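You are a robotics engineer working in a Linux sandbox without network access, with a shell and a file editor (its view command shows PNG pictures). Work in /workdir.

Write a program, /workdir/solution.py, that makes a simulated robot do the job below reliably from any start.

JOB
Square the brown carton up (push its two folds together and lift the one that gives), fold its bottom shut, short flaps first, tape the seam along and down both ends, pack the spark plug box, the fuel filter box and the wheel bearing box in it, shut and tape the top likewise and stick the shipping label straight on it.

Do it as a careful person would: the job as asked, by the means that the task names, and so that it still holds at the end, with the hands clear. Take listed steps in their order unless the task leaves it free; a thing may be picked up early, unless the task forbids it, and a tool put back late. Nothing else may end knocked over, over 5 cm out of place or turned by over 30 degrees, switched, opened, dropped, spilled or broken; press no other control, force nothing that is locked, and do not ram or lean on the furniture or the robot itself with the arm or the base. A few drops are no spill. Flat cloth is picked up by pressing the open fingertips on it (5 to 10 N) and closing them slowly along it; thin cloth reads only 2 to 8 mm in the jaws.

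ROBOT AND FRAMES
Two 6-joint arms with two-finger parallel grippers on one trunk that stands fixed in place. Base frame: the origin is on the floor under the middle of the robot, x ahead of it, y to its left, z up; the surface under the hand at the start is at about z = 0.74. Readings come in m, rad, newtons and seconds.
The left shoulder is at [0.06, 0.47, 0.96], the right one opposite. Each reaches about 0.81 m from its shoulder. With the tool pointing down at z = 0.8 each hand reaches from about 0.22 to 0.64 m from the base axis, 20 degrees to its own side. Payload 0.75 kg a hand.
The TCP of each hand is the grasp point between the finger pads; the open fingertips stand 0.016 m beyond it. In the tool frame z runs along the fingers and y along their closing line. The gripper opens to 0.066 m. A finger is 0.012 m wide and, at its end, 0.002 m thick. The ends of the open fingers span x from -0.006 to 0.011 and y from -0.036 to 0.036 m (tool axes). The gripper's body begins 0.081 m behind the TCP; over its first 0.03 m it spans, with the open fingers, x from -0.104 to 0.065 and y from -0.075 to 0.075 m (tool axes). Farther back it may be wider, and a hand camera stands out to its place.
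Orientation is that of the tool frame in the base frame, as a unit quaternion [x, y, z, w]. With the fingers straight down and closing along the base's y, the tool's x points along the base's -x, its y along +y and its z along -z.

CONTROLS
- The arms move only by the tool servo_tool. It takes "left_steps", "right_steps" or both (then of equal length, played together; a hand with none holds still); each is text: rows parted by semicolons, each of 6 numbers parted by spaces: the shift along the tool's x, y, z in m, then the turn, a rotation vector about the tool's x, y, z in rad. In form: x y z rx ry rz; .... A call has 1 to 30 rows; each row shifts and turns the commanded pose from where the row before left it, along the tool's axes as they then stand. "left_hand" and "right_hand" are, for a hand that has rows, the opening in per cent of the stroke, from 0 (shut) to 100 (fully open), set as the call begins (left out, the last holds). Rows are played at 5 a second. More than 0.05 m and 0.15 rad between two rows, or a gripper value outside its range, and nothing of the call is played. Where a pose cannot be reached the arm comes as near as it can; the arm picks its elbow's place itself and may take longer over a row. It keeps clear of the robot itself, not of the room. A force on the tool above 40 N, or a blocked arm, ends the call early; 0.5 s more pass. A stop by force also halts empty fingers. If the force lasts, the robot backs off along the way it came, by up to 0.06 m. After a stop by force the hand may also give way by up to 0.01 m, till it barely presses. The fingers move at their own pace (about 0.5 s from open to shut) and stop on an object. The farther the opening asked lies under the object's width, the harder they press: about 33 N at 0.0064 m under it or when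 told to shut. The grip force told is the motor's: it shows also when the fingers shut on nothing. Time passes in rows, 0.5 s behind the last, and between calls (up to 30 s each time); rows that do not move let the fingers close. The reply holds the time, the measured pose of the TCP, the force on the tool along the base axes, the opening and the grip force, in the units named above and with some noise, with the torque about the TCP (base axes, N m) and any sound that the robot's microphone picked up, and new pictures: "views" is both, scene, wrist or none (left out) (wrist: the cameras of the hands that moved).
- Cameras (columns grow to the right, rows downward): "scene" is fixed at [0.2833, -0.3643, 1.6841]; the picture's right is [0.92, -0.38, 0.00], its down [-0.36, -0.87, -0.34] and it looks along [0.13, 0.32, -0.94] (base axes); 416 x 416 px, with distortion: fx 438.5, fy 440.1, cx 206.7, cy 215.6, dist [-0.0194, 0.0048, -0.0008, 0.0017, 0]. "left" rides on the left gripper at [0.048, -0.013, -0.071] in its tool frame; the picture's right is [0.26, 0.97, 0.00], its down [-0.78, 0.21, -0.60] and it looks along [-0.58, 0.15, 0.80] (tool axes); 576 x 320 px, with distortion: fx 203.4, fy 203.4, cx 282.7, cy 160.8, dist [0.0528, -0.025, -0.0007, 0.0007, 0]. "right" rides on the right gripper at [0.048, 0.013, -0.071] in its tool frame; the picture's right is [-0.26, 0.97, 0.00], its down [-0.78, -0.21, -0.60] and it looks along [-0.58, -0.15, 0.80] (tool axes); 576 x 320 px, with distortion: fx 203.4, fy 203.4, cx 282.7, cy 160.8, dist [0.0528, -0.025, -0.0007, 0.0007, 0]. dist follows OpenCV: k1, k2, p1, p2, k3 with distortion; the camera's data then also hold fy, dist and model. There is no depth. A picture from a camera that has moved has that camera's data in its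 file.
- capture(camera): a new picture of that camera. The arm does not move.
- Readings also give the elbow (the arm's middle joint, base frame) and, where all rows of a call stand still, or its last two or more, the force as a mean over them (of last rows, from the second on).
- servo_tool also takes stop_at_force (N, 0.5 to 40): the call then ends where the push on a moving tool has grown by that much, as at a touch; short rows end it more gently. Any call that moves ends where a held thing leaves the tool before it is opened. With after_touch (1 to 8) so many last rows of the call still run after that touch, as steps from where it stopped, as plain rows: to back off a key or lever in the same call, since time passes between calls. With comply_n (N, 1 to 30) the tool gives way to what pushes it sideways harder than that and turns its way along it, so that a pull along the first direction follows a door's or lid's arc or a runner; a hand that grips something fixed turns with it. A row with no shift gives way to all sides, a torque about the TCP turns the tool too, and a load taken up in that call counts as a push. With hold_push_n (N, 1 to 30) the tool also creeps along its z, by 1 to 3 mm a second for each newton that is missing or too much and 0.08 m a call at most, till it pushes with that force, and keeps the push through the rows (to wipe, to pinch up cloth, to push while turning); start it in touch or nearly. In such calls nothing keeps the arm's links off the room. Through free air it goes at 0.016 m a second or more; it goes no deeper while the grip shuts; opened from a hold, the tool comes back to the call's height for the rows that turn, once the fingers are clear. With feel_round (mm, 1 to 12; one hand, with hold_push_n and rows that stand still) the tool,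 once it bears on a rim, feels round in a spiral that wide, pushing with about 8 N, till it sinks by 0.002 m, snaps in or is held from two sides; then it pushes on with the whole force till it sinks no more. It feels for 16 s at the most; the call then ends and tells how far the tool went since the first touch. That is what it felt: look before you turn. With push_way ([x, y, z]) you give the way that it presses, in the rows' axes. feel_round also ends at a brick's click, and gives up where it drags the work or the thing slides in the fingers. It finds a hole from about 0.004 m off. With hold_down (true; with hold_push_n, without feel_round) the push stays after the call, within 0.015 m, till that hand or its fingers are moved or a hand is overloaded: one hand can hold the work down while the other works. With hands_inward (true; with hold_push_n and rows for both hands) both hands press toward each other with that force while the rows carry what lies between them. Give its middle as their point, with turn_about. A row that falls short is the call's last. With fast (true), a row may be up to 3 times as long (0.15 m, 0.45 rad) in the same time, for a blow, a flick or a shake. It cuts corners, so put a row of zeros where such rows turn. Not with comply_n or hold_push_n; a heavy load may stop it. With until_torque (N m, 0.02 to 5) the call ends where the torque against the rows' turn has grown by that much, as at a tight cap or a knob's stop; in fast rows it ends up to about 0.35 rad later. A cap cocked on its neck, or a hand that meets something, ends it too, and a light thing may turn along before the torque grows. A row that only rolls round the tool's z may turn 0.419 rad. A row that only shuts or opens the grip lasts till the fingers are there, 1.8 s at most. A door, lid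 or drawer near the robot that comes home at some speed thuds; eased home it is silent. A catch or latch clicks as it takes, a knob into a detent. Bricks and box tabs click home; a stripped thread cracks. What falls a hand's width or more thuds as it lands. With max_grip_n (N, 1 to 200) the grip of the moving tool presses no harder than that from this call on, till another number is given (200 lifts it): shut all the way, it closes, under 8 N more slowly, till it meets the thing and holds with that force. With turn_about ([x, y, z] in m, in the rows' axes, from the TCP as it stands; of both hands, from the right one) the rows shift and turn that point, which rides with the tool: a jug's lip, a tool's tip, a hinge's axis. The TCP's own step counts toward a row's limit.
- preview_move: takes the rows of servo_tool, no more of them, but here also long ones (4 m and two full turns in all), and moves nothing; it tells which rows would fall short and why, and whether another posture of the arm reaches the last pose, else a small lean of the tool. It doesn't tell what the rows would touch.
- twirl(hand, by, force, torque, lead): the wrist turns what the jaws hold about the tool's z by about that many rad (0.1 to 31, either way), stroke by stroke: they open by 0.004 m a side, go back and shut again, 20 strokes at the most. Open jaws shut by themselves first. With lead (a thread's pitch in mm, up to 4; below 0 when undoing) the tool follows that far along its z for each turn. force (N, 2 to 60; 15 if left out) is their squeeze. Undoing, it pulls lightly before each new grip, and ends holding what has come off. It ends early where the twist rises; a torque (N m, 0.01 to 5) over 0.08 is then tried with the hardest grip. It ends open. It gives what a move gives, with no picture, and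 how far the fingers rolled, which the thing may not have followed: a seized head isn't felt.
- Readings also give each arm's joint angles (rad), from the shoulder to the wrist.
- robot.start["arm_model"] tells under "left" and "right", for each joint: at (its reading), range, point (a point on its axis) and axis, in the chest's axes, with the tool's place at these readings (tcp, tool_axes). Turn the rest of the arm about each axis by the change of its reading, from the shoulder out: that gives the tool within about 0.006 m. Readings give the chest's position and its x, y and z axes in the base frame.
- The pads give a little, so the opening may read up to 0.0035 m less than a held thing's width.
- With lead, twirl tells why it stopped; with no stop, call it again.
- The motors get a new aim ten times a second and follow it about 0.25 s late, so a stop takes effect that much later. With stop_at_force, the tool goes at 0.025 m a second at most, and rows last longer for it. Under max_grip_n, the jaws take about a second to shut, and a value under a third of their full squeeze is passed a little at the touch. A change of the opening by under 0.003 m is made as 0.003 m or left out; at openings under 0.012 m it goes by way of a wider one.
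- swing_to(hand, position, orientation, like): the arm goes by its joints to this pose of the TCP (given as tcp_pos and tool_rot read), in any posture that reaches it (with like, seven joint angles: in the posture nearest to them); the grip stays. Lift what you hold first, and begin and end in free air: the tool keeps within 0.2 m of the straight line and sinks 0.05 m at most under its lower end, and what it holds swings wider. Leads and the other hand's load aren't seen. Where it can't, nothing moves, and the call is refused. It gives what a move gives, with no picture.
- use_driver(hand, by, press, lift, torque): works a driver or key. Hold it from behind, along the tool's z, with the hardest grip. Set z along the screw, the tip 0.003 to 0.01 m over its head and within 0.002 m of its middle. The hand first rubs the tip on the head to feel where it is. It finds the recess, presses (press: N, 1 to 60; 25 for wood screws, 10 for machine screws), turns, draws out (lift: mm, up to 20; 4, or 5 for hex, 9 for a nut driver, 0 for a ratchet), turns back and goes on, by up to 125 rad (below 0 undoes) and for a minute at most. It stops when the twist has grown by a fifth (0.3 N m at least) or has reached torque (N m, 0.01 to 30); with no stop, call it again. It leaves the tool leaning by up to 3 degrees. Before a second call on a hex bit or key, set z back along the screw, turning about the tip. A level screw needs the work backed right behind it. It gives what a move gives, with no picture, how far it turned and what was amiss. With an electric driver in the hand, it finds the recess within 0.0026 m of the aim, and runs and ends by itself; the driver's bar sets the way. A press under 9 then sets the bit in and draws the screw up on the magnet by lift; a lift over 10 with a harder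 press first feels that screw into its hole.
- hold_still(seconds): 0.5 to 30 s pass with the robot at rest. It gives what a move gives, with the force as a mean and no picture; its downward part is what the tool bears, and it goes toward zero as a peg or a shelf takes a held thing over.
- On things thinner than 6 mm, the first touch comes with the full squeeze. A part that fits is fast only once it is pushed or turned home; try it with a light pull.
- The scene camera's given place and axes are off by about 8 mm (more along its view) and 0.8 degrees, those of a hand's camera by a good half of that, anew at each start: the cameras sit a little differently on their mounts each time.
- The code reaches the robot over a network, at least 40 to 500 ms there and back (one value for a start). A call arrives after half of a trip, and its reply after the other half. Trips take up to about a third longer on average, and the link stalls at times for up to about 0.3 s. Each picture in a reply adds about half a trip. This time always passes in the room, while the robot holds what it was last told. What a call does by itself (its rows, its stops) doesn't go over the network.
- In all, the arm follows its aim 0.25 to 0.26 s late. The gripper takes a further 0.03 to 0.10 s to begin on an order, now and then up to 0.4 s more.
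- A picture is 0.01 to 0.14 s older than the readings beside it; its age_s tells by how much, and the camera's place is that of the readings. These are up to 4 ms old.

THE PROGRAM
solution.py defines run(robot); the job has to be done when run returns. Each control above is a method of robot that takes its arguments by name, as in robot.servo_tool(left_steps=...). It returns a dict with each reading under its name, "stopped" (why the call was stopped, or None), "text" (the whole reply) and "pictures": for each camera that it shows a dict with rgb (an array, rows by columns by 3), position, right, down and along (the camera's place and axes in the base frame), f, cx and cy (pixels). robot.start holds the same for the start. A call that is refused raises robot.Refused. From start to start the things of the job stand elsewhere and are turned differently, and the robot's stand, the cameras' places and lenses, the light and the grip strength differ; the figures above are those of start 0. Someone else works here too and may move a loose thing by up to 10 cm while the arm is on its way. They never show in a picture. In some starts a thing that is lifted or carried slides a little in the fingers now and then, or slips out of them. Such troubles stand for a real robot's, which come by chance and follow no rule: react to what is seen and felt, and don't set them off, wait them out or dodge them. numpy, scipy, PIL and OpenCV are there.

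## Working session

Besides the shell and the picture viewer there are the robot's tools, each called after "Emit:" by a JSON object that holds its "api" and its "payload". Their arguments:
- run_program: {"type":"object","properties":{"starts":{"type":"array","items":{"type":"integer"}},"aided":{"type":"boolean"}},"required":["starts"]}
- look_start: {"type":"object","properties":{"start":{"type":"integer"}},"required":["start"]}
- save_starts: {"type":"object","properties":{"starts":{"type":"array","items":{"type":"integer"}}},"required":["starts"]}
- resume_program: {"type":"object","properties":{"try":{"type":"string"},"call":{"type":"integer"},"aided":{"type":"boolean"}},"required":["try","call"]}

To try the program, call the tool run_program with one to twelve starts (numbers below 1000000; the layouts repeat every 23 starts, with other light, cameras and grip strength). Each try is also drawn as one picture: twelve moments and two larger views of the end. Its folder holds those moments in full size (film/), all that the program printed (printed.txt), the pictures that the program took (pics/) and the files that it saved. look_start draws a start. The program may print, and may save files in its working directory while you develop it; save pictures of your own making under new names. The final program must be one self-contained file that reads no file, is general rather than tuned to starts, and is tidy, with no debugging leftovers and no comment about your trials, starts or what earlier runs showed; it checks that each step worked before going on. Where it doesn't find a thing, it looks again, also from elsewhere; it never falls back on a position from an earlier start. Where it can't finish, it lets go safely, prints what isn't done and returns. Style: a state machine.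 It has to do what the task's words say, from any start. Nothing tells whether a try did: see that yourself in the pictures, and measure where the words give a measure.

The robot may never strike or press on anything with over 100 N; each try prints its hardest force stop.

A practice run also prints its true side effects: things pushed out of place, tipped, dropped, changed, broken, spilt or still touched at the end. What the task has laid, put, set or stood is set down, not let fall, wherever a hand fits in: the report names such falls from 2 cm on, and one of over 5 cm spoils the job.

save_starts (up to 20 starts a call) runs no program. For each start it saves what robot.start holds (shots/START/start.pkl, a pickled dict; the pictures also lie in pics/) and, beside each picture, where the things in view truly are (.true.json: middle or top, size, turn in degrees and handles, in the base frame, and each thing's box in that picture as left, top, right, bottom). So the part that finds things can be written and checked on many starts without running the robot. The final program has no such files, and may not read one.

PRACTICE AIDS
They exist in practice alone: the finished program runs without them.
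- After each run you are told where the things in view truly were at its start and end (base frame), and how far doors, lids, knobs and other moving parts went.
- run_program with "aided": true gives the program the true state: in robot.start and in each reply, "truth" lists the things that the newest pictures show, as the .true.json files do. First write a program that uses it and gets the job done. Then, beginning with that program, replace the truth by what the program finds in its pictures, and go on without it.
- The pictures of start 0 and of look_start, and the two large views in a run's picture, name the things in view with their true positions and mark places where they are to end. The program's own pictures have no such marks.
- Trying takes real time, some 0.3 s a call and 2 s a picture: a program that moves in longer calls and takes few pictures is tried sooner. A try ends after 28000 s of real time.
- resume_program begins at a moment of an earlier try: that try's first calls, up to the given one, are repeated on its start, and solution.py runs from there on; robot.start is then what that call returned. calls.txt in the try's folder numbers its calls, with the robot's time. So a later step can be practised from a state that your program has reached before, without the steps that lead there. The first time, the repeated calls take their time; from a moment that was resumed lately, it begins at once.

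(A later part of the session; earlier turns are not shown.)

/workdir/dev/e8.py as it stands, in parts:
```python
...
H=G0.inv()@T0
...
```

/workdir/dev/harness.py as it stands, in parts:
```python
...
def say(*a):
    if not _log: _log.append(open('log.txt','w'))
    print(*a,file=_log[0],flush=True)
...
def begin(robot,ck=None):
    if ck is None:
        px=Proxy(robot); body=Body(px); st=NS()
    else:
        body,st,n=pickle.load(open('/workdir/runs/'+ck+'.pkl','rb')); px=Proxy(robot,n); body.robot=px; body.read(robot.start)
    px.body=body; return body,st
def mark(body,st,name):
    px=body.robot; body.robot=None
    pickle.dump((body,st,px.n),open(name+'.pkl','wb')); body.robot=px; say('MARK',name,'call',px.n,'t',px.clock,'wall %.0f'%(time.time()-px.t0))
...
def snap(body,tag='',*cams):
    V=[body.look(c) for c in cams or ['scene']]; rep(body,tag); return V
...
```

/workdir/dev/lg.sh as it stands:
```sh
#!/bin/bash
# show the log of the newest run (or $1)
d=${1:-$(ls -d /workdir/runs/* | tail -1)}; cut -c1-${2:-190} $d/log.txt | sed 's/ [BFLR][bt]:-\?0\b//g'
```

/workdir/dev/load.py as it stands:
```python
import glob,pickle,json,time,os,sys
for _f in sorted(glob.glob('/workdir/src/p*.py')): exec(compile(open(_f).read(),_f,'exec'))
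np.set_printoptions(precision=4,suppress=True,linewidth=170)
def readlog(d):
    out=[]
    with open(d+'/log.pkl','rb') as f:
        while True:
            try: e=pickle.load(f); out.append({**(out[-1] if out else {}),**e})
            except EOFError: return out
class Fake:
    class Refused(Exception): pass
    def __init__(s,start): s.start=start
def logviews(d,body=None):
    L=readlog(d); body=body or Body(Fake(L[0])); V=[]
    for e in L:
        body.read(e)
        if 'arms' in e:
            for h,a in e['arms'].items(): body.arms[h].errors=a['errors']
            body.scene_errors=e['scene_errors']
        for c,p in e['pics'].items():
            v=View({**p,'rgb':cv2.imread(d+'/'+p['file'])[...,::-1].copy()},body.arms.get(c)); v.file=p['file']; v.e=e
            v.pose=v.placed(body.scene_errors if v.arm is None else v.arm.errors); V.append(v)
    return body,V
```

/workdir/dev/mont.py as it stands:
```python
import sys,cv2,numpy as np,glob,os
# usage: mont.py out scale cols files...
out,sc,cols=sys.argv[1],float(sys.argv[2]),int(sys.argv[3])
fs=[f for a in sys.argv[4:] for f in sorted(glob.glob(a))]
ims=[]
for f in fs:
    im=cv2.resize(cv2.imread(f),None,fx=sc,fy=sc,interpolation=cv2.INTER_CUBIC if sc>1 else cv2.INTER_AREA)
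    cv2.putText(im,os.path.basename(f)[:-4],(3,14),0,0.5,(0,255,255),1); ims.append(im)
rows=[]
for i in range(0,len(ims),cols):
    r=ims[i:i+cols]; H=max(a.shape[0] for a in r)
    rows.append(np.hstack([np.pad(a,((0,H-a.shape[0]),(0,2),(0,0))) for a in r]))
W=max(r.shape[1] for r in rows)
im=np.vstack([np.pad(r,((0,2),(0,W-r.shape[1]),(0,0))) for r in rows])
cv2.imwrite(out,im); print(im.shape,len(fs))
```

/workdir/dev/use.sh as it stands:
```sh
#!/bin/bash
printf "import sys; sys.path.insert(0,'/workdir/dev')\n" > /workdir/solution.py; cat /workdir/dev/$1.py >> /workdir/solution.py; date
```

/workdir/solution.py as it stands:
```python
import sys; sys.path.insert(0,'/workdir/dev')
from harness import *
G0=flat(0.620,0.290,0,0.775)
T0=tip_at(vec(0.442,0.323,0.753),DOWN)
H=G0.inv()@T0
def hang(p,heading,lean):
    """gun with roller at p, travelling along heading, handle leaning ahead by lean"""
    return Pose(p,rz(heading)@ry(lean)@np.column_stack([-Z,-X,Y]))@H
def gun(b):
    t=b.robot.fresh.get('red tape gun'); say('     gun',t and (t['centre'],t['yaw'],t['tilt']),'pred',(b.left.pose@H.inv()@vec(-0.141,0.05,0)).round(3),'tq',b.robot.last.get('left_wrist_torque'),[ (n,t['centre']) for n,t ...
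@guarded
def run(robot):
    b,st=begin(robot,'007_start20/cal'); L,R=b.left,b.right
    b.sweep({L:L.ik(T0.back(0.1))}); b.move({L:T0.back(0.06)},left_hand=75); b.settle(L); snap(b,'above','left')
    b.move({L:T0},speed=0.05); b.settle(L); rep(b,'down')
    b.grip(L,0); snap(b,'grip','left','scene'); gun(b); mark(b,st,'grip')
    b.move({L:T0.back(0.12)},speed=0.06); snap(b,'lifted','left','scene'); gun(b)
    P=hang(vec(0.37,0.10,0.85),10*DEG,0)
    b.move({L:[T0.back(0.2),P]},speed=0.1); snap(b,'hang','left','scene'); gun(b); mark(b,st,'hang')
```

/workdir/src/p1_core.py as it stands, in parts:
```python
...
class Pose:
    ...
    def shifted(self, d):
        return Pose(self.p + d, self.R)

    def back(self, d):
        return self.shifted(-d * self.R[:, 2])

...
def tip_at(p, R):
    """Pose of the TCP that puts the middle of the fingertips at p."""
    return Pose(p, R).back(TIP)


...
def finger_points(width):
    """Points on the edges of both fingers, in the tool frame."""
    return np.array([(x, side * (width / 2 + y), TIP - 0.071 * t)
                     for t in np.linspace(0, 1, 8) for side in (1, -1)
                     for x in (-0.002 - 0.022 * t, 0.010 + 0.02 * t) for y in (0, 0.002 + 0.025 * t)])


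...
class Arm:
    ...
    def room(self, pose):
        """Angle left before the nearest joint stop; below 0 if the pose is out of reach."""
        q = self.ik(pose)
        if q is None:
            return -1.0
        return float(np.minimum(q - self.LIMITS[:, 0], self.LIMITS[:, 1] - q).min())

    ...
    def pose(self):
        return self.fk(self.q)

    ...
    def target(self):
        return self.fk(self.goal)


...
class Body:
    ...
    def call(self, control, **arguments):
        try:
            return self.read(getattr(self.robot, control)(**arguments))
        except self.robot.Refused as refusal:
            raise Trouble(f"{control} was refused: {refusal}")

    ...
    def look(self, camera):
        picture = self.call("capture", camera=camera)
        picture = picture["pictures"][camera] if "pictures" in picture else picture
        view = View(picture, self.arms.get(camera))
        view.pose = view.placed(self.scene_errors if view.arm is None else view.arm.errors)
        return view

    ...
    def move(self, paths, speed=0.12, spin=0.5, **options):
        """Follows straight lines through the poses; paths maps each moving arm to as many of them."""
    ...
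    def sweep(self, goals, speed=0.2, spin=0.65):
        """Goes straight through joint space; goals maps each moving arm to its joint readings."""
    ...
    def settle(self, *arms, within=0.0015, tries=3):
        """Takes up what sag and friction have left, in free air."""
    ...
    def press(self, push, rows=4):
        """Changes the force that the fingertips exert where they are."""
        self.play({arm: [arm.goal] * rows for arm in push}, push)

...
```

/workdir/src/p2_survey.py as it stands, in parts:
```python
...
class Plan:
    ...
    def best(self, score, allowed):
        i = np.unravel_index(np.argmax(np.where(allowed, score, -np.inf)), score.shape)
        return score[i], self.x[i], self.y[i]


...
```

Emit:
{"api": "resume_program", "payload": {"try": "007_start20", "call": 45, "aided": true}}

```text
start 20: the program ran to its end; ended at 91 s after 13 calls; force stops 0; side effects: pk gun is still touched; picture: runs/023_start20/film.png
truly, at the start (base frame, m): brown carton middle [0.465, 0.105, 0.742], turned -90.0 degrees; spark plug box middle [0.355, -0.325, 0.759], turned -90.0 degrees; brown carton inside top [0.42, 0.105, 0.818], turned -90.0 degrees; fuel filter box middle [0.43, -0.35, 0.763], turned -90.0 degrees; wheel bearing box middle [0.435, -0.24, 0.758], turned -90.0 degrees; shipping label middle [0.56, -0.315, 0.821], turned -90.0 degrees; spares board middle [0.48, -0.295, 0.743], turned -90.0 degrees; label feeder middle [0.586, -0.315, 0.783], turned -90.0 degrees; brown carton left bottom flap middle [0.38, 0.14, 0.748], turned to 0.0 degrees (shut 90.0, open 0.0); brown carton front bottom flap middle [0.376, 0.105, 0.742], turned to 0.0 degrees (shut 90.0, open 0.0); brown carton left wall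 middle [0.465, 0.14, 0.748], turned to 2.0 degrees (shut 90.0, open 0.0); brown carton back bottom flap middle [0.376, -0.045, 0.751], turned to 0.0 degrees (shut 90.0, open 0.0); brown carton back wall middle [0.465, -0.045, 0.751], turned to 178.0 degrees (shut 90.0, open 0.0); brown carton right bottom flap middle [0.38, -0.08, 0.744], turned to -0.0 degrees (shut 90.0, open 0.0); brown carton left top flap middle [0.55, 0.14, 0.748], turned to 0.0 degrees (shut 90.0, open 0.0); brown carton front top flap middle [0.554, 0.105, 0.742], turned to 0.0 degrees (shut 90.0, open 0.0)
truly, at the end (base frame, m): brown carton middle [0.465, 0.105, 0.742], turned -90.0 degrees; spark plug box middle [0.355, -0.325, 0.759], turned -90.0 degrees; brown carton inside top [0.42, 0.105, 0.818], turned -90.0 degrees; fuel filter box middle [0.43, -0.35, 0.763], turned -90.0 degrees; wheel bearing box middle [0.435, -0.24, 0.758], turned -90.0 degrees; shipping label middle [0.56, -0.315, 0.821], turned -90.0 degrees; red tape gun middle [0.322, 0.065, 0.985], turned -80.0 degrees; brown carton left bottom flap middle [0.38, 0.14, 0.748], turned to 0.0 degrees (shut 90.0, open 0.0); brown carton front bottom flap middle [0.376, 0.105, 0.742], turned to 0.0 degrees (shut 90.0, open 0.0); brown carton back bottom flap middle [0.376, -0.045, 0.751], turned to 0.0 degrees (shut 90.0, open 0.0); brown carton left wall middle [0.465, 0.14, 0.748], turned to 2.0 degrees (shut 90.0, open 0.0); brown carton right bottom flap middle [0.38, -0.08, 0.744], turned to -0.0 degrees (shut 90.0, open 0.0); brown carton back wall middle [0.465, -0.045, 0.751], turned to 178.0 degrees (shut 90.0, open 0.0); brown carton right wall middle [0.465, -0.08, 0.744], turned to 2.0 degrees (shut 90.0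, open 0.0); brown carton left top flap middle [0.55, 0.14, 0.748], turned to 0.0 degrees (shut 90.0, open 0.0); brown carton front top flap middle [0.554, 0.105, 0.742], turned to 0.0 degrees (shut 90.0, open 0.0)
truly, parts that move: brown carton left bottom flap turns from 90 (shut) to 0 (open) degrees: 0 at the start, 0 to 0 on the way, 0 at the end; brown carton front bottom flap turns from 90 (shut) to 0 (open) degrees: 0 at the start, 0 to 0 on the way, 0 at the end; brown carton left wall turns from 90 (shut) to 0 (open) degrees: 2 at the start, 2 to 2 on the way, 2 at the end; brown carton back bottom flap turns from 90 (shut) to 0 (open) degrees: 0 at the start, 0 to 0 on the way, 0 at the end; brown carton back wall turns from 90 (shut) to 0 (open) degrees: 178 at the start, 178 to 178 on the way, 178 at the end; brown carton right bottom flap turns from 90 (shut) to 0 (open) degrees: -0 at the start, -0 to -0 on the way, -0 at the end; brown carton left top flap turns from 90 (shut) to 0 (open) degrees: 0 at the start, 0 to 0 on the way, 0 at the end; brown carton front top flap turns from 90 (shut) to 0 (open) degrees: 0 at the start, 0 to 0 on the way, 0 at the end
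```

```bash
cd /workdir; dev/lg.sh; d=$(ls -d runs/* | tail -1); python3 dev/mont.py v/a.png 0.9 3 "$d/p00[4-9]*.png"
```

```text
48 above l e[0, -1, 0] F[2, 0, 6] w50 r e[0, -1, -1] F[4, -1, 1] w66 |  Bw:178 Lw:2 C[0.465, 0.105, 0.742] y-90 t0
49 down l e[0, -1, 0] F[2, -1, 4] w50 r e[0, -1, -1] F[3, -2, 1] w66 |  Bw:178 Lw:2 C[0.465, 0.105, 0.742] y-90 t0
52 grip l e[-1, 0, -1] F[3, 0, 11] w22 r e[0, -1, 0] F[3, -1, 1] w66 |  Bw:178 Lw:2 Rw:2 C[0.465, 0.105, 0.742] y-90 t0
     gun ([0.479, 0.339, 0.775], 0.0, 0) pred [0.478 0.34  0.774] tq None []
MARK grip call 52 t 80.6 wall 8
55 lifted l e[-3, 0, -6] F[0, 0, -11] w22 r e[0, -1, 0] F[3, -2, 0] w66 |  Bw:178 Lw:2 C[0.465, 0.105, 0.742] y-90 t0
     gun ([0.478, 0.34, 0.862], 0.0, 38) pred [0.476 0.34  0.889] tq None []
58 hang l e[-3, 0, -7] F[4, -3, -3] w22 r e[-1, -1, 0] F[3, 0, 0] w66 |  Bw:178 Lw:2 Rw:2 C[0.465, 0.105, 0.742] y-90 t0
     gun ([0.322, 0.065, 0.985], -80.0, 127) pred [0.318 0.093 0.984] tq None []
MARK hang call 58 t 90.6 wall 23
(1128, 1416, 3) 7
```

View /workdir/v/a.png

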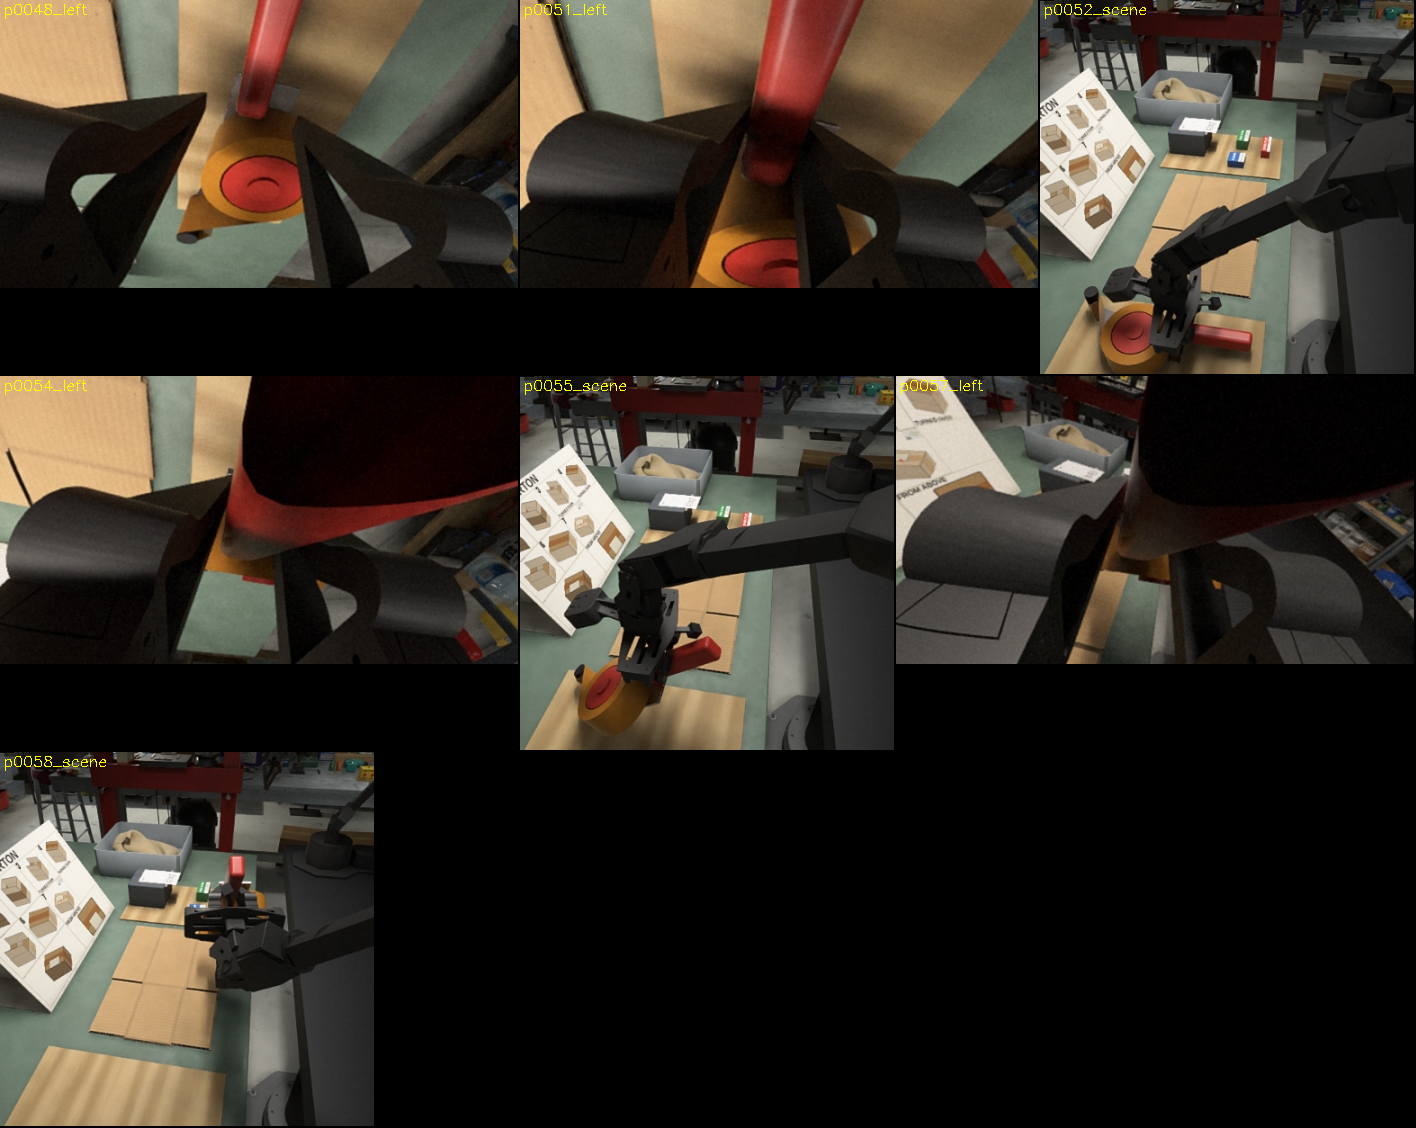

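```bash
cd /workdir
cat > dev/e9.py <<'E'
from harness import *
def gunpose(p,heading,lean):
    return Pose(p,rz(heading)@ry(lean)@np.column_stack([-Z,-X,Y]))
def gun(b,H):
    t=b.robot.fresh.get('red tape gun'); say('     gun',t and (t['centre'],t['yaw'],t['tilt']),'pred',(b.left.pose@H.inv()@vec(-0.141,0.05,0)).round(3),[ (n,t) for n,t in b.robot.fresh.items() if 'tape' in n and 'gun' not in n])
@guarded
def run(robot):
    b,st=begin(robot,'023_start20/hang'); L,R=b.left,b.right
    Rg=gunpose(Z,10*DEG,0).R@ry(37*DEG); G=Pose(vec(0.322,0.065,0.985)-Rg@vec(-0.141,0.05,0),Rg); H=G.inv()@L.pose; st.H=H; say(G.p)
    L.push=3.8*Z
    h=0*DEG
    hang=lambda x,z,l: gunpose(vec(x,0.125,z),h,l*DEG)@H
    # right hand presses the carton and watches
    Rt=aim(vec(0,math.sin(0.9),-math.cos(0.9)),Z)
    P=tip_at(vec(0.44,0.0,0.7535),Rt)
    b.sweep({R:R.ik(P.back(0.05).shifted(0.05*Z))}); b.move({R:P},speed=0.05); b.press({R:-12*Z})
    b.move({L:hang(0.37,0.80,10)}); b.settle(L); snap(b,'over','right','scene'); gun(b,H)
    b.move({L:hang(0.37,0.762,10)},speed=0.03); b.press({L:-2*Z}); snap(b,'pressed','right'); gun(b,H); mark(b,st,'pressed')
    for x in (0.41,0.45,0.49):
        b.move({L:hang(x,0.762,10)},speed=0.04); snap(b,'x %.2f'%x,'right'); gun(b,H)
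    snap(b); gun(b,H); mark(b,st,'laid')
    b.move({L:hang(0.50,0.80,10)},speed=0.04,push={L:3.8*Z}); snap(b,'up','right','scene'); gun(b,H); mark(b,st,'up')
E
dev/use.sh e9
```

```text
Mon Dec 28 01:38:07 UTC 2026
```

Emit:
{"api": "resume_program", "payload": {"try": "023_start20", "call": 58, "aided": true}}

```text
start 20: the program ran to its end; ended at 119 s after 22 calls; force stops 0; side effects: pk gun is still touched; pk carton back is still touched; pk carton back bottom is still touched; picture: runs/024_start20/film.png
truly, at the start (base frame, m): brown carton middle [0.465, 0.105, 0.742], turned -90.0 degrees; spark plug box middle [0.355, -0.325, 0.759], turned -90.0 degrees; brown carton inside top [0.42, 0.105, 0.818], turned -90.0 degrees; fuel filter box middle [0.43, -0.35, 0.763], turned -90.0 degrees; wheel bearing box middle [0.435, -0.24, 0.758], turned -90.0 degrees; shipping label middle [0.56, -0.315, 0.821], turned -90.0 degrees; spares board middle [0.48, -0.295, 0.743], turned -90.0 degrees; label feeder middle [0.586, -0.315, 0.783], turned -90.0 degrees; brown carton left bottom flap middle [0.38, 0.14, 0.748], turned to 0.0 degrees (shut 90.0, open 0.0); brown carton front bottom flap middle [0.376, 0.105, 0.742], turned to 0.0 degrees (shut 90.0, open 0.0); brown carton left wall middle [0.465, 0.14, 0.748], turned to 2.0 degrees (shut 90.0, open 0.0); brown carton back bottom flap middle [0.376, -0.045, 0.751], turned to 0.0 degrees (shut 90.0, open 0.0); brown carton back wall middle [0.465, -0.045, 0.751], turned to 178.0 degrees (shut 90.0, open 0.0); brown carton right bottom flap middle [0.38, -0.08, 0.744], turned to -0.0 degrees (shut 90.0, open 0.0); brown carton left top flap middle [0.55, 0.14, 0.748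], turned to 0.0 degrees (shut 90.0, open 0.0); brown carton front top flap middle [0.554, 0.105, 0.742], turned to 0.0 degrees (shut 90.0, open 0.0)
truly, at the end (base frame, m): brown carton middle [0.466, 0.109, 0.742], turned -90.0 degrees; brown carton inside top [0.421, 0.109, 0.819], turned -90.0 degrees; fuel filter box middle [0.43, -0.35, 0.763], turned -90.0 degrees; shipping label middle [0.56, -0.315, 0.821], turned -90.0 degrees; brown carton back wall middle [0.465, -0.041, 0.751], turned to 178.0 degrees (shut 90.0, open 0.0); red tape gun middle [0.476, 0.127, 0.95], turned 176.0 degrees; brown carton back bottom flap middle [0.377, -0.041, 0.751], turned to 0.4 degrees (shut 90.0, open 0.0); brown carton back top flap middle [0.554, -0.041, 0.751], turned to 0.0 degrees (shut 90.0, open 0.0); brown carton front bottom flap middle [0.377, 0.109, 0.742], turned to 0.0 degrees (shut 90.0, open 0.0); brown carton left wall middle [0.466, 0.144, 0.748], turned to 2.0 degrees (shut 90.0, open 0.0); brown carton front top flap middle [0.555, 0.109, 0.742], turned to -0.0 degrees (shut 90.0, open 0.0); brown carton left bottom flap middle [0.381, 0.144, 0.748], turned to 0.4 degrees (shut 90.0, open 0.0); brown carton left top flap middle [0.551, 0.144, 0.748], turned to 0.0 degrees (shut 90.0, open 0.0); tape gun board middle [0.48, 0.34, 0.743], turned -90.0 degrees; label feeder middle [0.586, -0.315, 0.783], turned -90.0 degrees; carton leaflet middle [0.785, -0.03, 0.873], turned -90.0 degrees
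truly, parts that move: brown carton left bottom flap turns from 90 (shut) to 0 (open) degrees: 0 at the start, 0 to 0.5 on the way, 0.4 at the end; brown carton front bottom flap turns from 90 (shut) to 0 (open) degrees: 0 at the start, -0.1 to 0 on the way, 0 at the end; brown carton left wall turns from 90 (shut) to 0 (open) degrees: 2 at the start, 2 to 2 on the way, 2 at the end; brown carton back bottom flap turns from 90 (shut) to 0 (open) degrees: 0 at the start, 0 to 0.4 on the way, 0.4 at the end; brown carton back wall turns from 90 (shut) to 0 (open) degrees: 178 at the start, 178 to 178 on the way, 178 at the end; brown carton right bottom flap turns from 90 (shut) to 0 (open) degrees: -0 at the start, -0 to -0 on the way, 0 at the end; brown carton left top flap turns from 90 (shut) to 0 (open) degrees: 0 at the start, 0 to 0 on the way, 0 at the end; brown carton front top flap turns from 90 (shut) to 0 (open) degrees: 0 at the start, 0 to 0 on the way, -0 at the end
```

```bash
cd /workdir; dev/lg.sh "" 300; d=$(ls -d runs/* | tail -1); python3 dev/mont.py v/a.png 0.85 3 "$d/p00[6-9]*right.png" "$d/p00[6-9]*scene.png"
```

```text
[ 0.386  -0.0099  0.8724]
67 over l e[0, 1, -1] F[8, -6, -8] w22 r e[2, 0, 0] F[0, -4, 14] w66 |  Bw:178 Lw:2 C[0.466, 0.108, 0.746] y-90 t2
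     gun ([0.345, 0.127, 0.947], 177.0, 90) pred [0.345 0.126 0.947] []
70 pressed l e[2, 0, 3] F[2, 0, 5] w22 r e[3, 0, 0] F[0, -5, 16] w66 |  Bw:178 Lw:2 C[0.466, 0.108, 0.743] y-90 t1
     gun ([0.348, 0.126, 0.912], 180.0, 90) pred [0.347 0.125 0.912] []
MARK pressed call 70 t 109.6 wall 33
72 x 0.41 l e[-1, 0, 1] F[-11, 4, 1] w22 r e[3, 0, 0] F[1, -2, 15] w66 |  Bw:178 Lw:2 C[0.466, 0.108, 0.742] y-90 t0
     gun ([0.385, 0.126, 0.911], 176.0, 89) pred [0.384 0.125 0.911] []
74 x 0.45 l e[-1, 1, 1] F[-11, 5, -1] w22 r e[3, 0, 0] F[1, -3, 13] w66 |  Bw:178 Lw:2 C[0.466, 0.108, 0.742] y-90 t0
     gun ([0.425, 0.127, 0.911], 175.0, 89) pred [0.424 0.126 0.911] []
76 x 0.49 l e[-1, 1, 1] F[-14, 4, 0] w22 r e[3, 0, 0] F[1, -3, 14] w66 |  Bw:178 Lw:2 C[0.466, 0.109, 0.742] y-90 t0
     gun ([0.465, 0.126, 0.911], 176.0, 89) pred [0.464 0.126 0.911] []
77  l e[-1, 1, 1] F[-14, 4, 0] w22 r e[3, 0, 0] F[1, -3, 14] w66 |  Bw:178 Lw:2 C[0.466, 0.109, 0.742] y-90 t0
     gun ([0.465, 0.126, 0.911], 176.0, 89) pred [0.464 0.126 0.911] []
MARK laid call 77 t 115.8 wall 47
80 up l e[0, 0, 0] F[-1, -2, -9] w22 r e[3, 0, 0] F[0, -2, 14] w66 |  Bw:178 Lw:2 C[0.466, 0.109, 0.742] y-90 t0
     gun ([0.476, 0.127, 0.95], 176.0, 89) pred [0.476 0.126 0.948] []
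MARK up call 80 t 118.2 wall 53
(904, 1476, 3) 9
```

View /workdir/v/a.png

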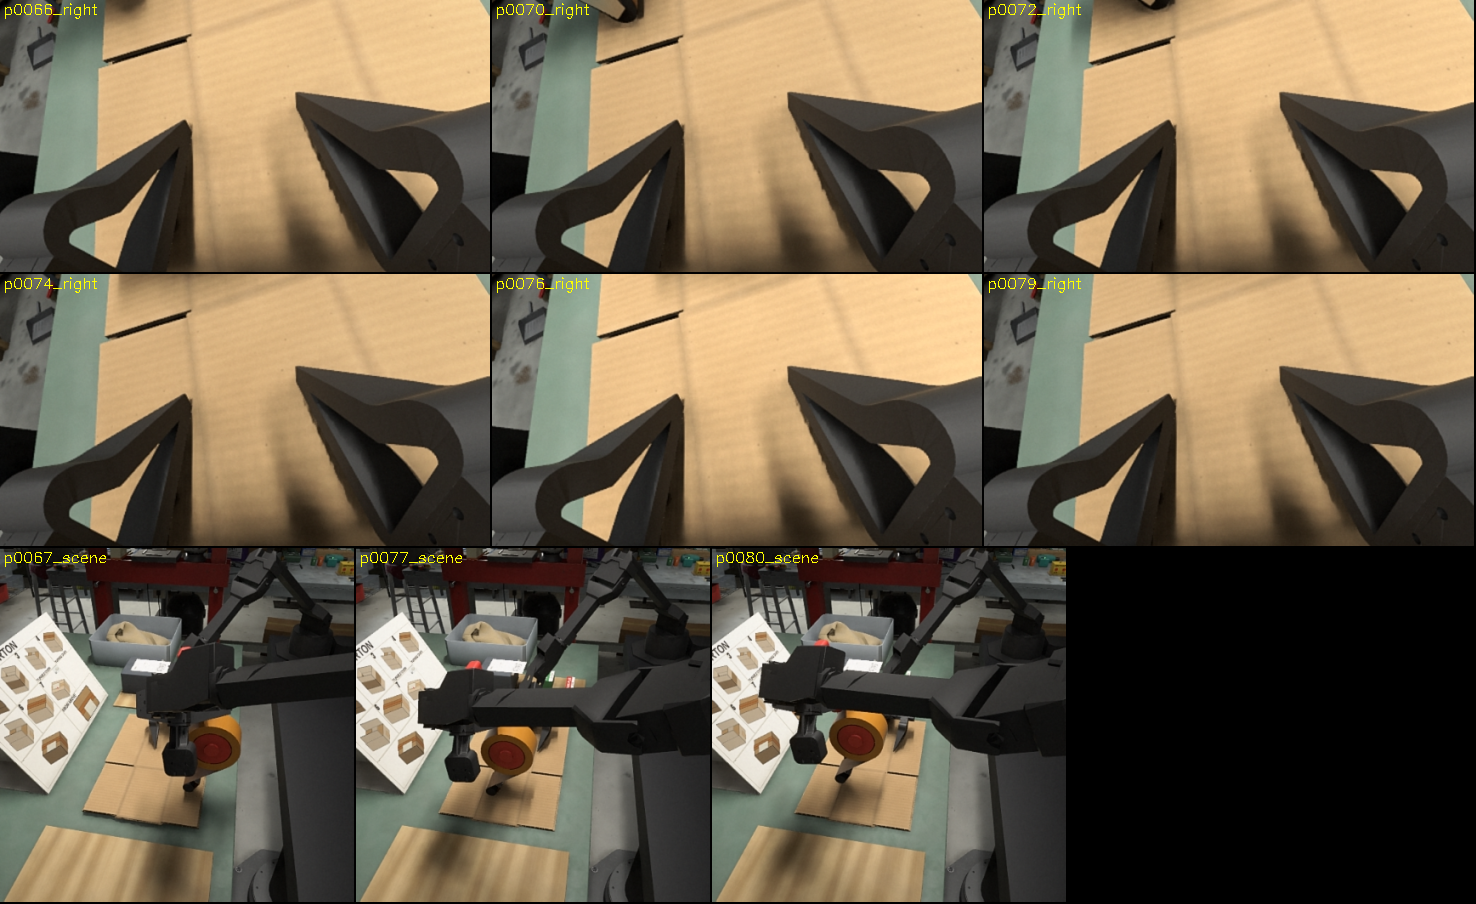

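```bash
cd /workdir; cat >> dev/harness.py <<'E'
def peek(b,arm,eye,tgt,low=0.80,keep=None,pitch=-0.3,go=True):
    """put the arm's camera at eye, looking at tgt (a little above the fingers)"""
    if not hasattr(arm,'seat'): arm.seat=b.look(arm.name).seat
    pts=np.vstack([HAND_BODY,finger_points(arm.width)]); best=[]
    for roll in np.arange(0,360,15)*DEG:
        T=Pose(eye,aim(vec(*tgt)-vec(*eye),vec(1,0.01,0.013))@rz(roll)@rx(pitch))@arm.seat.inv(); P=T@pts
        if P[:,2].min()>low and arm.room(T)>0.1 and (keep is None or keep(P)): best.append((abs(arm.ik(T)-arm.goal).max(),roll,T))
    if not best: say('no peek',eye); return None
    T=min(best,key=lambda x:x[0])[2]
    if go: b.sweep({arm:arm.ik(T)}); b.call('hold_still',seconds=0.5); return b.look(arm.name)
    return T
E
cat > dev/e10.py <<'E'
from e9 import *
@guarded
def run(robot):
    b,st=begin(robot,'024_start20/up'); L,R=b.left,b.right; H=st.H
    b.press({R:0*Z}); b.move({R:R.target.shifted(vec(0,-0.08,0.08))})
    c=vec(0.45,0.08,0.90)
    for head,lean,d in ((0,0,(0,-0.13,0.0)),(0,60,(0,-0.13,0.0)),(40,0,(-0.06,-0.12,-0.01)),(40,70,(-0.06,-0.12,-0.02)),(-40,0,(0.06,-0.12,-0.01))):
        try:
            b.move({L:gunpose(c,head*DEG,lean*DEG)@H})
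            peek(b,R,c+vec(*d),c,low=0.77); gun(b,H)
        except Trouble as e: say(e)
E
dev/use.sh e10
```

```text
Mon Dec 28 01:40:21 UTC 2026
```

Emit:
{"api": "resume_program", "payload": {"try": "024_start20", "call": 80, "aided": true}}

```text
start 20: the program ran to its end; ended at 147 s after 15 calls; force stops 0; side effects: pk gun is still touched; picture: runs/025_start20/film.png
truly, at the start (base frame, m): brown carton middle [0.465, 0.105, 0.742], turned -90.0 degrees; spark plug box middle [0.355, -0.325, 0.759], turned -90.0 degrees; brown carton inside top [0.42, 0.105, 0.818], turned -90.0 degrees; fuel filter box middle [0.43, -0.35, 0.763], turned -90.0 degrees; wheel bearing box middle [0.435, -0.24, 0.758], turned -90.0 degrees; shipping label middle [0.56, -0.315, 0.821], turned -90.0 degrees; spares board middle [0.48, -0.295, 0.743], turned -90.0 degrees; label feeder middle [0.586, -0.315, 0.783], turned -90.0 degrees; brown carton left bottom flap middle [0.38, 0.14, 0.748], turned to 0.0 degrees (shut 90.0, open 0.0); brown carton front bottom flap middle [0.376, 0.105, 0.742], turned to 0.0 degrees (shut 90.0, open 0.0); brown carton left wall middle [0.465, 0.14, 0.748], turned to 2.0 degrees (shut 90.0, open 0.0); brown carton back bottom flap middle [0.376, -0.045, 0.751], turned to 0.0 degrees (shut 90.0, open 0.0); brown carton back wall middle [0.465, -0.045, 0.751], turned to 178.0 degrees (shut 90.0, open 0.0); brown carton right bottom flap middle [0.38, -0.08, 0.744], turned to -0.0 degrees (shut 90.0, open 0.0); brown carton left top flap middle [0.55, 0.14, 0.748], turned to 0.0 degrees (shut 90.0, open 0.0); brown carton front top flap middle [0.554, 0.105, 0.742], turned to 0.0 degrees (shut 90.0, open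 0.0)
truly, at the end (base frame, m): brown carton middle [0.465, 0.11, 0.742], turned -90.0 degrees; brown carton inside top [0.42, 0.109, 0.818], turned -90.0 degrees; shipping label middle [0.56, -0.315, 0.821], turned -90.0 degrees; red tape gun middle [0.414, 0.116, 1.048], turned 34.0 degrees; brown carton back wall middle [0.466, -0.04, 0.751], turned to 178.0 degrees (shut 90.0, open 0.0); brown carton back bottom flap middle [0.377, -0.041, 0.751], turned to 0.4 degrees (shut 90.0, open 0.0); brown carton back top flap middle [0.555, -0.04, 0.751], turned to 0.0 degrees (shut 90.0, open 0.0); brown carton left wall middle [0.465, 0.145, 0.748], turned to 2.0 degrees (shut 90.0, open 0.0); brown carton front bottom flap middle [0.376, 0.109, 0.742], turned to 0.0 degrees (shut 90.0, open 0.0); brown carton front top flap middle [0.554, 0.11, 0.742], turned to 0.0 degrees (shut 90.0, open 0.0); brown carton left bottom flap middle [0.38, 0.144, 0.748], turned to 0.4 degrees (shut 90.0, open 0.0); brown carton left top flap middle [0.55, 0.145, 0.748], turned to 0.0 degrees (shut 90.0, open 0.0); carton leaflet middle [0.785, -0.03, 0.873], turned -90.0 degrees; spares board middle [0.48, -0.295, 0.743], turned -90.0 degrees; tape gun board middle [0.48, 0.34, 0.743], turned -90.0 degrees; label feeder middle [0.586, -0.315, 0.783], turned -90.0 degrees
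truly, parts that move: brown carton left bottom flap turns from 90 (shut) to 0 (open) degrees: 0 at the start, 0 to 0.4 on the way, 0.4 at the end; brown carton front bottom flap turns from 90 (shut) to 0 (open) degrees: 0 at the start, -0.1 to 0 on the way, 0 at the end; brown carton left wall turns from 90 (shut) to 0 (open) degrees: 2 at the start, 2 to 2 on the way, 2 at the end; brown carton back bottom flap turns from 90 (shut) to 0 (open) degrees: 0 at the start, 0 to 0.4 on the way, 0.4 at the end; brown carton back wall turns from 90 (shut) to 0 (open) degrees: 178 at the start, 178 to 178 on the way, 178 at the end; brown carton right bottom flap turns from 90 (shut) to 0 (open) degrees: -0 at the start, -0 to -0 on the way, 0 at the end; brown carton left top flap turns from 90 (shut) to 0 (open) degrees: 0 at the start, 0 to 0 on the way, 0 at the end; brown carton front top flap turns from 90 (shut) to 0 (open) degrees: 0 at the start, 0 to 0 on the way, 0 at the end
```

```bash
cd /workdir; dev/lg.sh "" 300; d=$(ls -d runs/* | tail -1); python3 dev/mont.py v/a.png 1.25 2 $(ls $d/p0*right.png | tail -n +2)
```

```text
     gun ([0.4, 0.081, 1.043], 76.0, 90) pred [0.4   0.079 1.043] []
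the left arm cannot follow a path near [0.53  0.075 1.042]
the left arm cannot follow a path near [0.429 0.056 1.083]
     gun ([0.537, 0.155, 0.999], -141.0, 91) pred [0.54  0.156 0.999] []
     gun ([0.414, 0.116, 1.048], 34.0, 85) pred [0.412 0.114 1.046] []
(804, 1444, 3) 3
```

View /workdir/v/a.png

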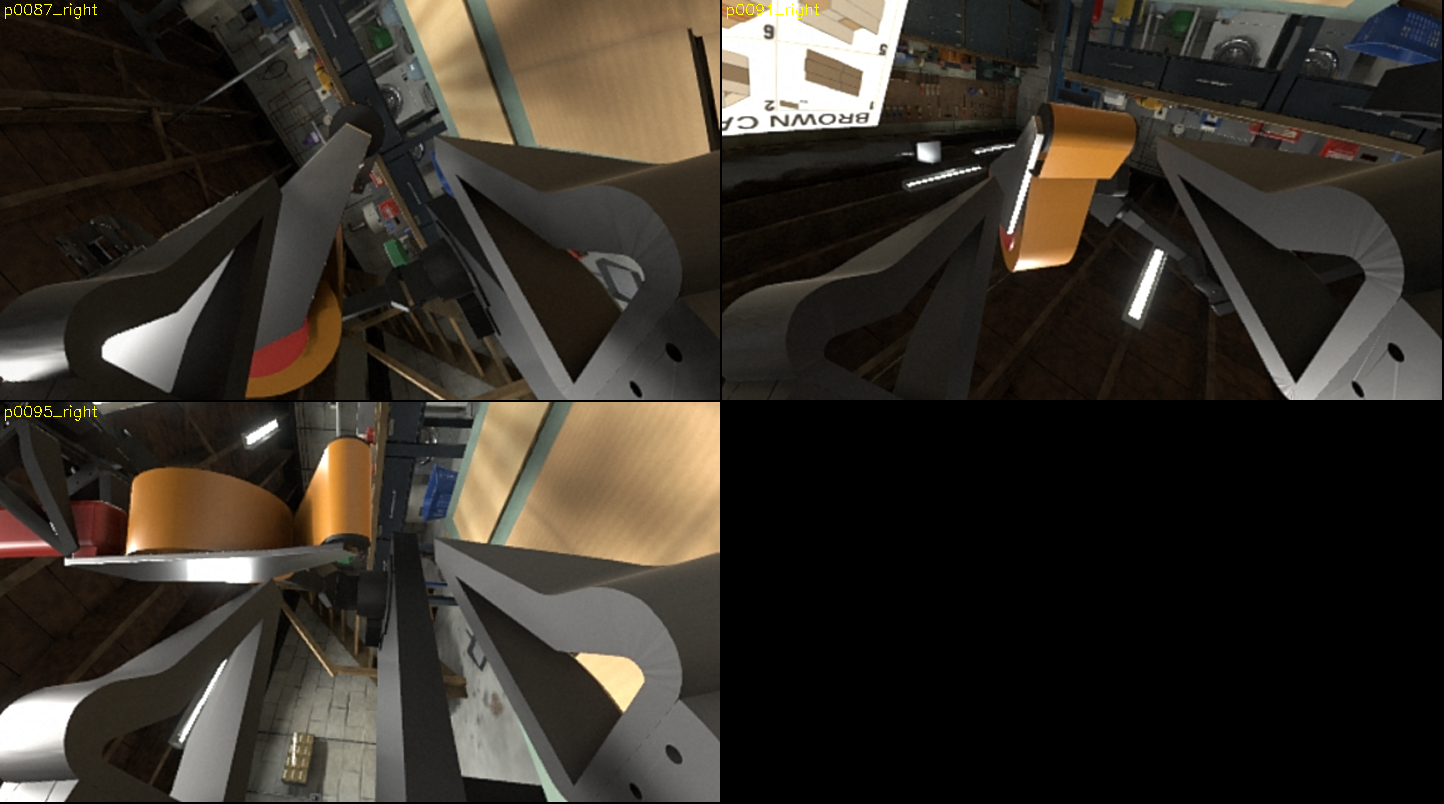

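```bash
cd /workdir; cat > dev/e10.py <<'E'
from e9 import *
@guarded
def run(robot):
    b,st=begin(robot,'024_start20/up'); L,R=b.left,b.right; H=st.H
    b.press({R:0*Z}); b.move({R:R.target.shifted(vec(0,-0.10,0.08))})
    peek(b,R,vec(0.45,-0.13,0.88),vec(0.45,0.02,0.76),low=0.79)
    for y,lean,F in ((0.03,0,14),(0.03,30,8),(0.03,-30,6)):
        hang=lambda x,z: gunpose(vec(x,y,z),0,lean*DEG)@H
        b.move({L:hang(0.425,0.80)}); b.move({L:hang(0.425,0.765)},speed=0.03); b.press({L:(3.8-F)*Z}); b.call('hold_still',seconds=1); snap(b,'pressed','right'); gun(b,H)
        b.move({L:hang(0.50,0.765)},speed=0.03); rep(b)
        b.move({L:hang(0.50,0.80)},speed=0.04,push={L:3.8*Z}); snap(b,'up','right'); gun(b,H)
E
dev/use.sh e10
```

```text
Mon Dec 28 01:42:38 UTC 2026
```

Emit:
{"api": "resume_program", "payload": {"try": "024_start20", "call": 80, "aided": true}}

```text
start 20: the program ran to its end; ended at 148 s after 19 calls; force stops 0; side effects: pk gun is still touched; picture: runs/026_start20/film.png
truly, at the start (base frame, m): brown carton middle [0.465, 0.105, 0.742], turned -90.0 degrees; spark plug box middle [0.355, -0.325, 0.759], turned -90.0 degrees; brown carton inside top [0.42, 0.105, 0.818], turned -90.0 degrees; fuel filter box middle [0.43, -0.35, 0.763], turned -90.0 degrees; wheel bearing box middle [0.435, -0.24, 0.758], turned -90.0 degrees; shipping label middle [0.56, -0.315, 0.821], turned -90.0 degrees; spares board middle [0.48, -0.295, 0.743], turned -90.0 degrees; label feeder middle [0.586, -0.315, 0.783], turned -90.0 degrees; brown carton left bottom flap middle [0.38, 0.14, 0.748], turned to 0.0 degrees (shut 90.0, open 0.0); brown carton front bottom flap middle [0.376, 0.105, 0.742], turned to 0.0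 degrees (shut 90.0, open 0.0); brown carton left wall middle [0.465, 0.14, 0.748], turned to 2.0 degrees (shut 90.0, open 0.0); brown carton back bottom flap middle [0.376, -0.045, 0.751], turned to 0.0 degrees (shut 90.0, open 0.0); brown carton back wall middle [0.465, -0.045, 0.751], turned to 178.0 degrees (shut 90.0, open 0.0); brown carton right bottom flap middle [0.38, -0.08, 0.744], turned to -0.0 degrees (shut 90.0, open 0.0); brown carton left top flap middle [0.55, 0.14, 0.748], turned to 0.0 degrees (shut 90.0, open 0.0); brown carton front top flap middle [0.554, 0.105, 0.742], turned to 0.0 degrees (shut 90.0, open 0.0)
truly, at the end (base frame, m): brown carton middle [0.465, 0.109, 0.742], turned -90.0 degrees; spark plug box middle [0.355, -0.325, 0.759], turned -90.0 degrees; brown carton inside top [0.421, 0.109, 0.818], turned -90.0 degrees; shipping label middle [0.56, -0.315, 0.821], turned -90.0 degrees; red tape gun middle [0.452, 0.031, 0.912], turned 180.0 degrees; brown carton back wall middle [0.466, -0.041, 0.751], turned to 178.0 degrees (shut 90.0, open 0.0); brown carton back bottom flap middle [0.377, -0.041, 0.751], turned to 0.4 degrees (shut 90.0, open 0.0); brown carton back top flap middle [0.555, -0.04, 0.751], turned to 0.0 degrees (shut 90.0, open 0.0); brown carton front bottom flap middle [0.376, 0.109, 0.742], turned to 0.0 degrees (shut 90.0, open 0.0); brown carton front top flap middle [0.554, 0.11, 0.742], turned to 0.0 degrees (shut 90.0, open 0.0); brown carton left wall middle [0.465, 0.144, 0.748], turned to 2.0 degrees (shut 90.0, open 0.0); brown carton left bottom flap middle [0.38, 0.144, 0.748], turned to 0.4 degrees (shut 90.0, open 0.0); brown carton left top flap middle [0.55, 0.145, 0.748], turned to 0.0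 degrees (shut 90.0, open 0.0); spares board middle [0.48, -0.295, 0.743], turned -90.0 degrees; label feeder middle [0.586, -0.315, 0.783], turned -90.0 degrees; carton leaflet middle [0.785, -0.03, 0.873], turned -90.0 degrees
truly, parts that move: brown carton left bottom flap turns from 90 (shut) to 0 (open) degrees: 0 at the start, 0 to 0.4 on the way, 0.4 at the end; brown carton front bottom flap turns from 90 (shut) to 0 (open) degrees: 0 at the start, 0 to 0 on the way, 0 at the end; brown carton left wall turns from 90 (shut) to 0 (open) degrees: 2 at the start, 2 to 2 on the way, 2 at the end; brown carton back bottom flap turns from 90 (shut) to 0 (open) degrees: 0 at the start, 0 to 0.4 on the way, 0.4 at the end; brown carton back wall turns from 90 (shut) to 0 (open) degrees: 178 at the start, 178 to 178 on the way, 178 at the end; brown carton right bottom flap turns from 90 (shut) to 0 (open) degrees: -0 at the start, -0 to -0 on the way, -0 at the end; brown carton left top flap turns from 90 (shut) to 0 (open) degrees: 0 at the start, 0 to 0 on the way, 0 at the end; brown carton front top flap turns from 90 (shut) to 0 (open) degrees: 0 at the start, 0 to 0 on the way, 0 at the end
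```

```bash
cd /workdir; dev/lg.sh "" 300; d=$(ls -d runs/* | tail -1); python3 dev/mont.py v/a.png 1 2 $(ls $d/p0*right.png | tail -n 6)
```

```text
91 pressed l e[-2, -1, -2] F[-4, 1, 10] w22 r e[-2, 0, 1] F[3, 3, -5] w66 |  Bw:178 Lw:2 C[0.465, 0.109, 0.742] y-90 t0
     gun ([0.374, 0.03, 0.905], 24.0, 90) pred [0.373 0.029 0.904] []
92  l e[-2, 0, -2] F[-12, 6, 6] w22 r e[-2, 0, 1] F[4, 2, -6] w66 |  Bw:178 Lw:2 C[0.465, 0.109, 0.742] y-90 t0
94 up l e[0, 0, -1] F[0, 0, -11] w22 r e[-1, 1, 2] F[2, 2, -5] w66 |  Bw:178 Lw:2 C[0.465, 0.109, 0.742] y-90 t0
     gun ([0.451, 0.031, 0.943], 35.0, 90) pred [0.45  0.03  0.941] []
99 pressed l e[1, 1, 0] F[-3, 2, 4] w22 r e[-1, 0, 3] F[4, 2, -4] w66 |  Bw:178 Lw:2 C[0.465, 0.109, 0.742] y-90 t0
     gun ([0.452, 0.031, 0.912], 180.0, 90) pred [0.453 0.03  0.912] []
Traceback (most recent call last):
  File "/workdir/dev/harness.py", line 48, in run
    try: f(robot)
         ~^^^^^^^
  File "solution.py", line 11, in run
    b.move({L:hang(0.50,0.765)},speed=0.03); rep(b)
    ~~~~~~^^^^^^^^^^^^^^^^^^^^^^^^^^^^^^^^^
  File "/workdir/src/p1_core.py", line 394, in move
    raise Trouble(f"the {arm.name} arm cannot follow a path near {pose.p.round(3)}")
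load.Trouble: the left arm cannot follow a path near [0.536 0.025 0.939]

(966, 1156, 3) 5
```

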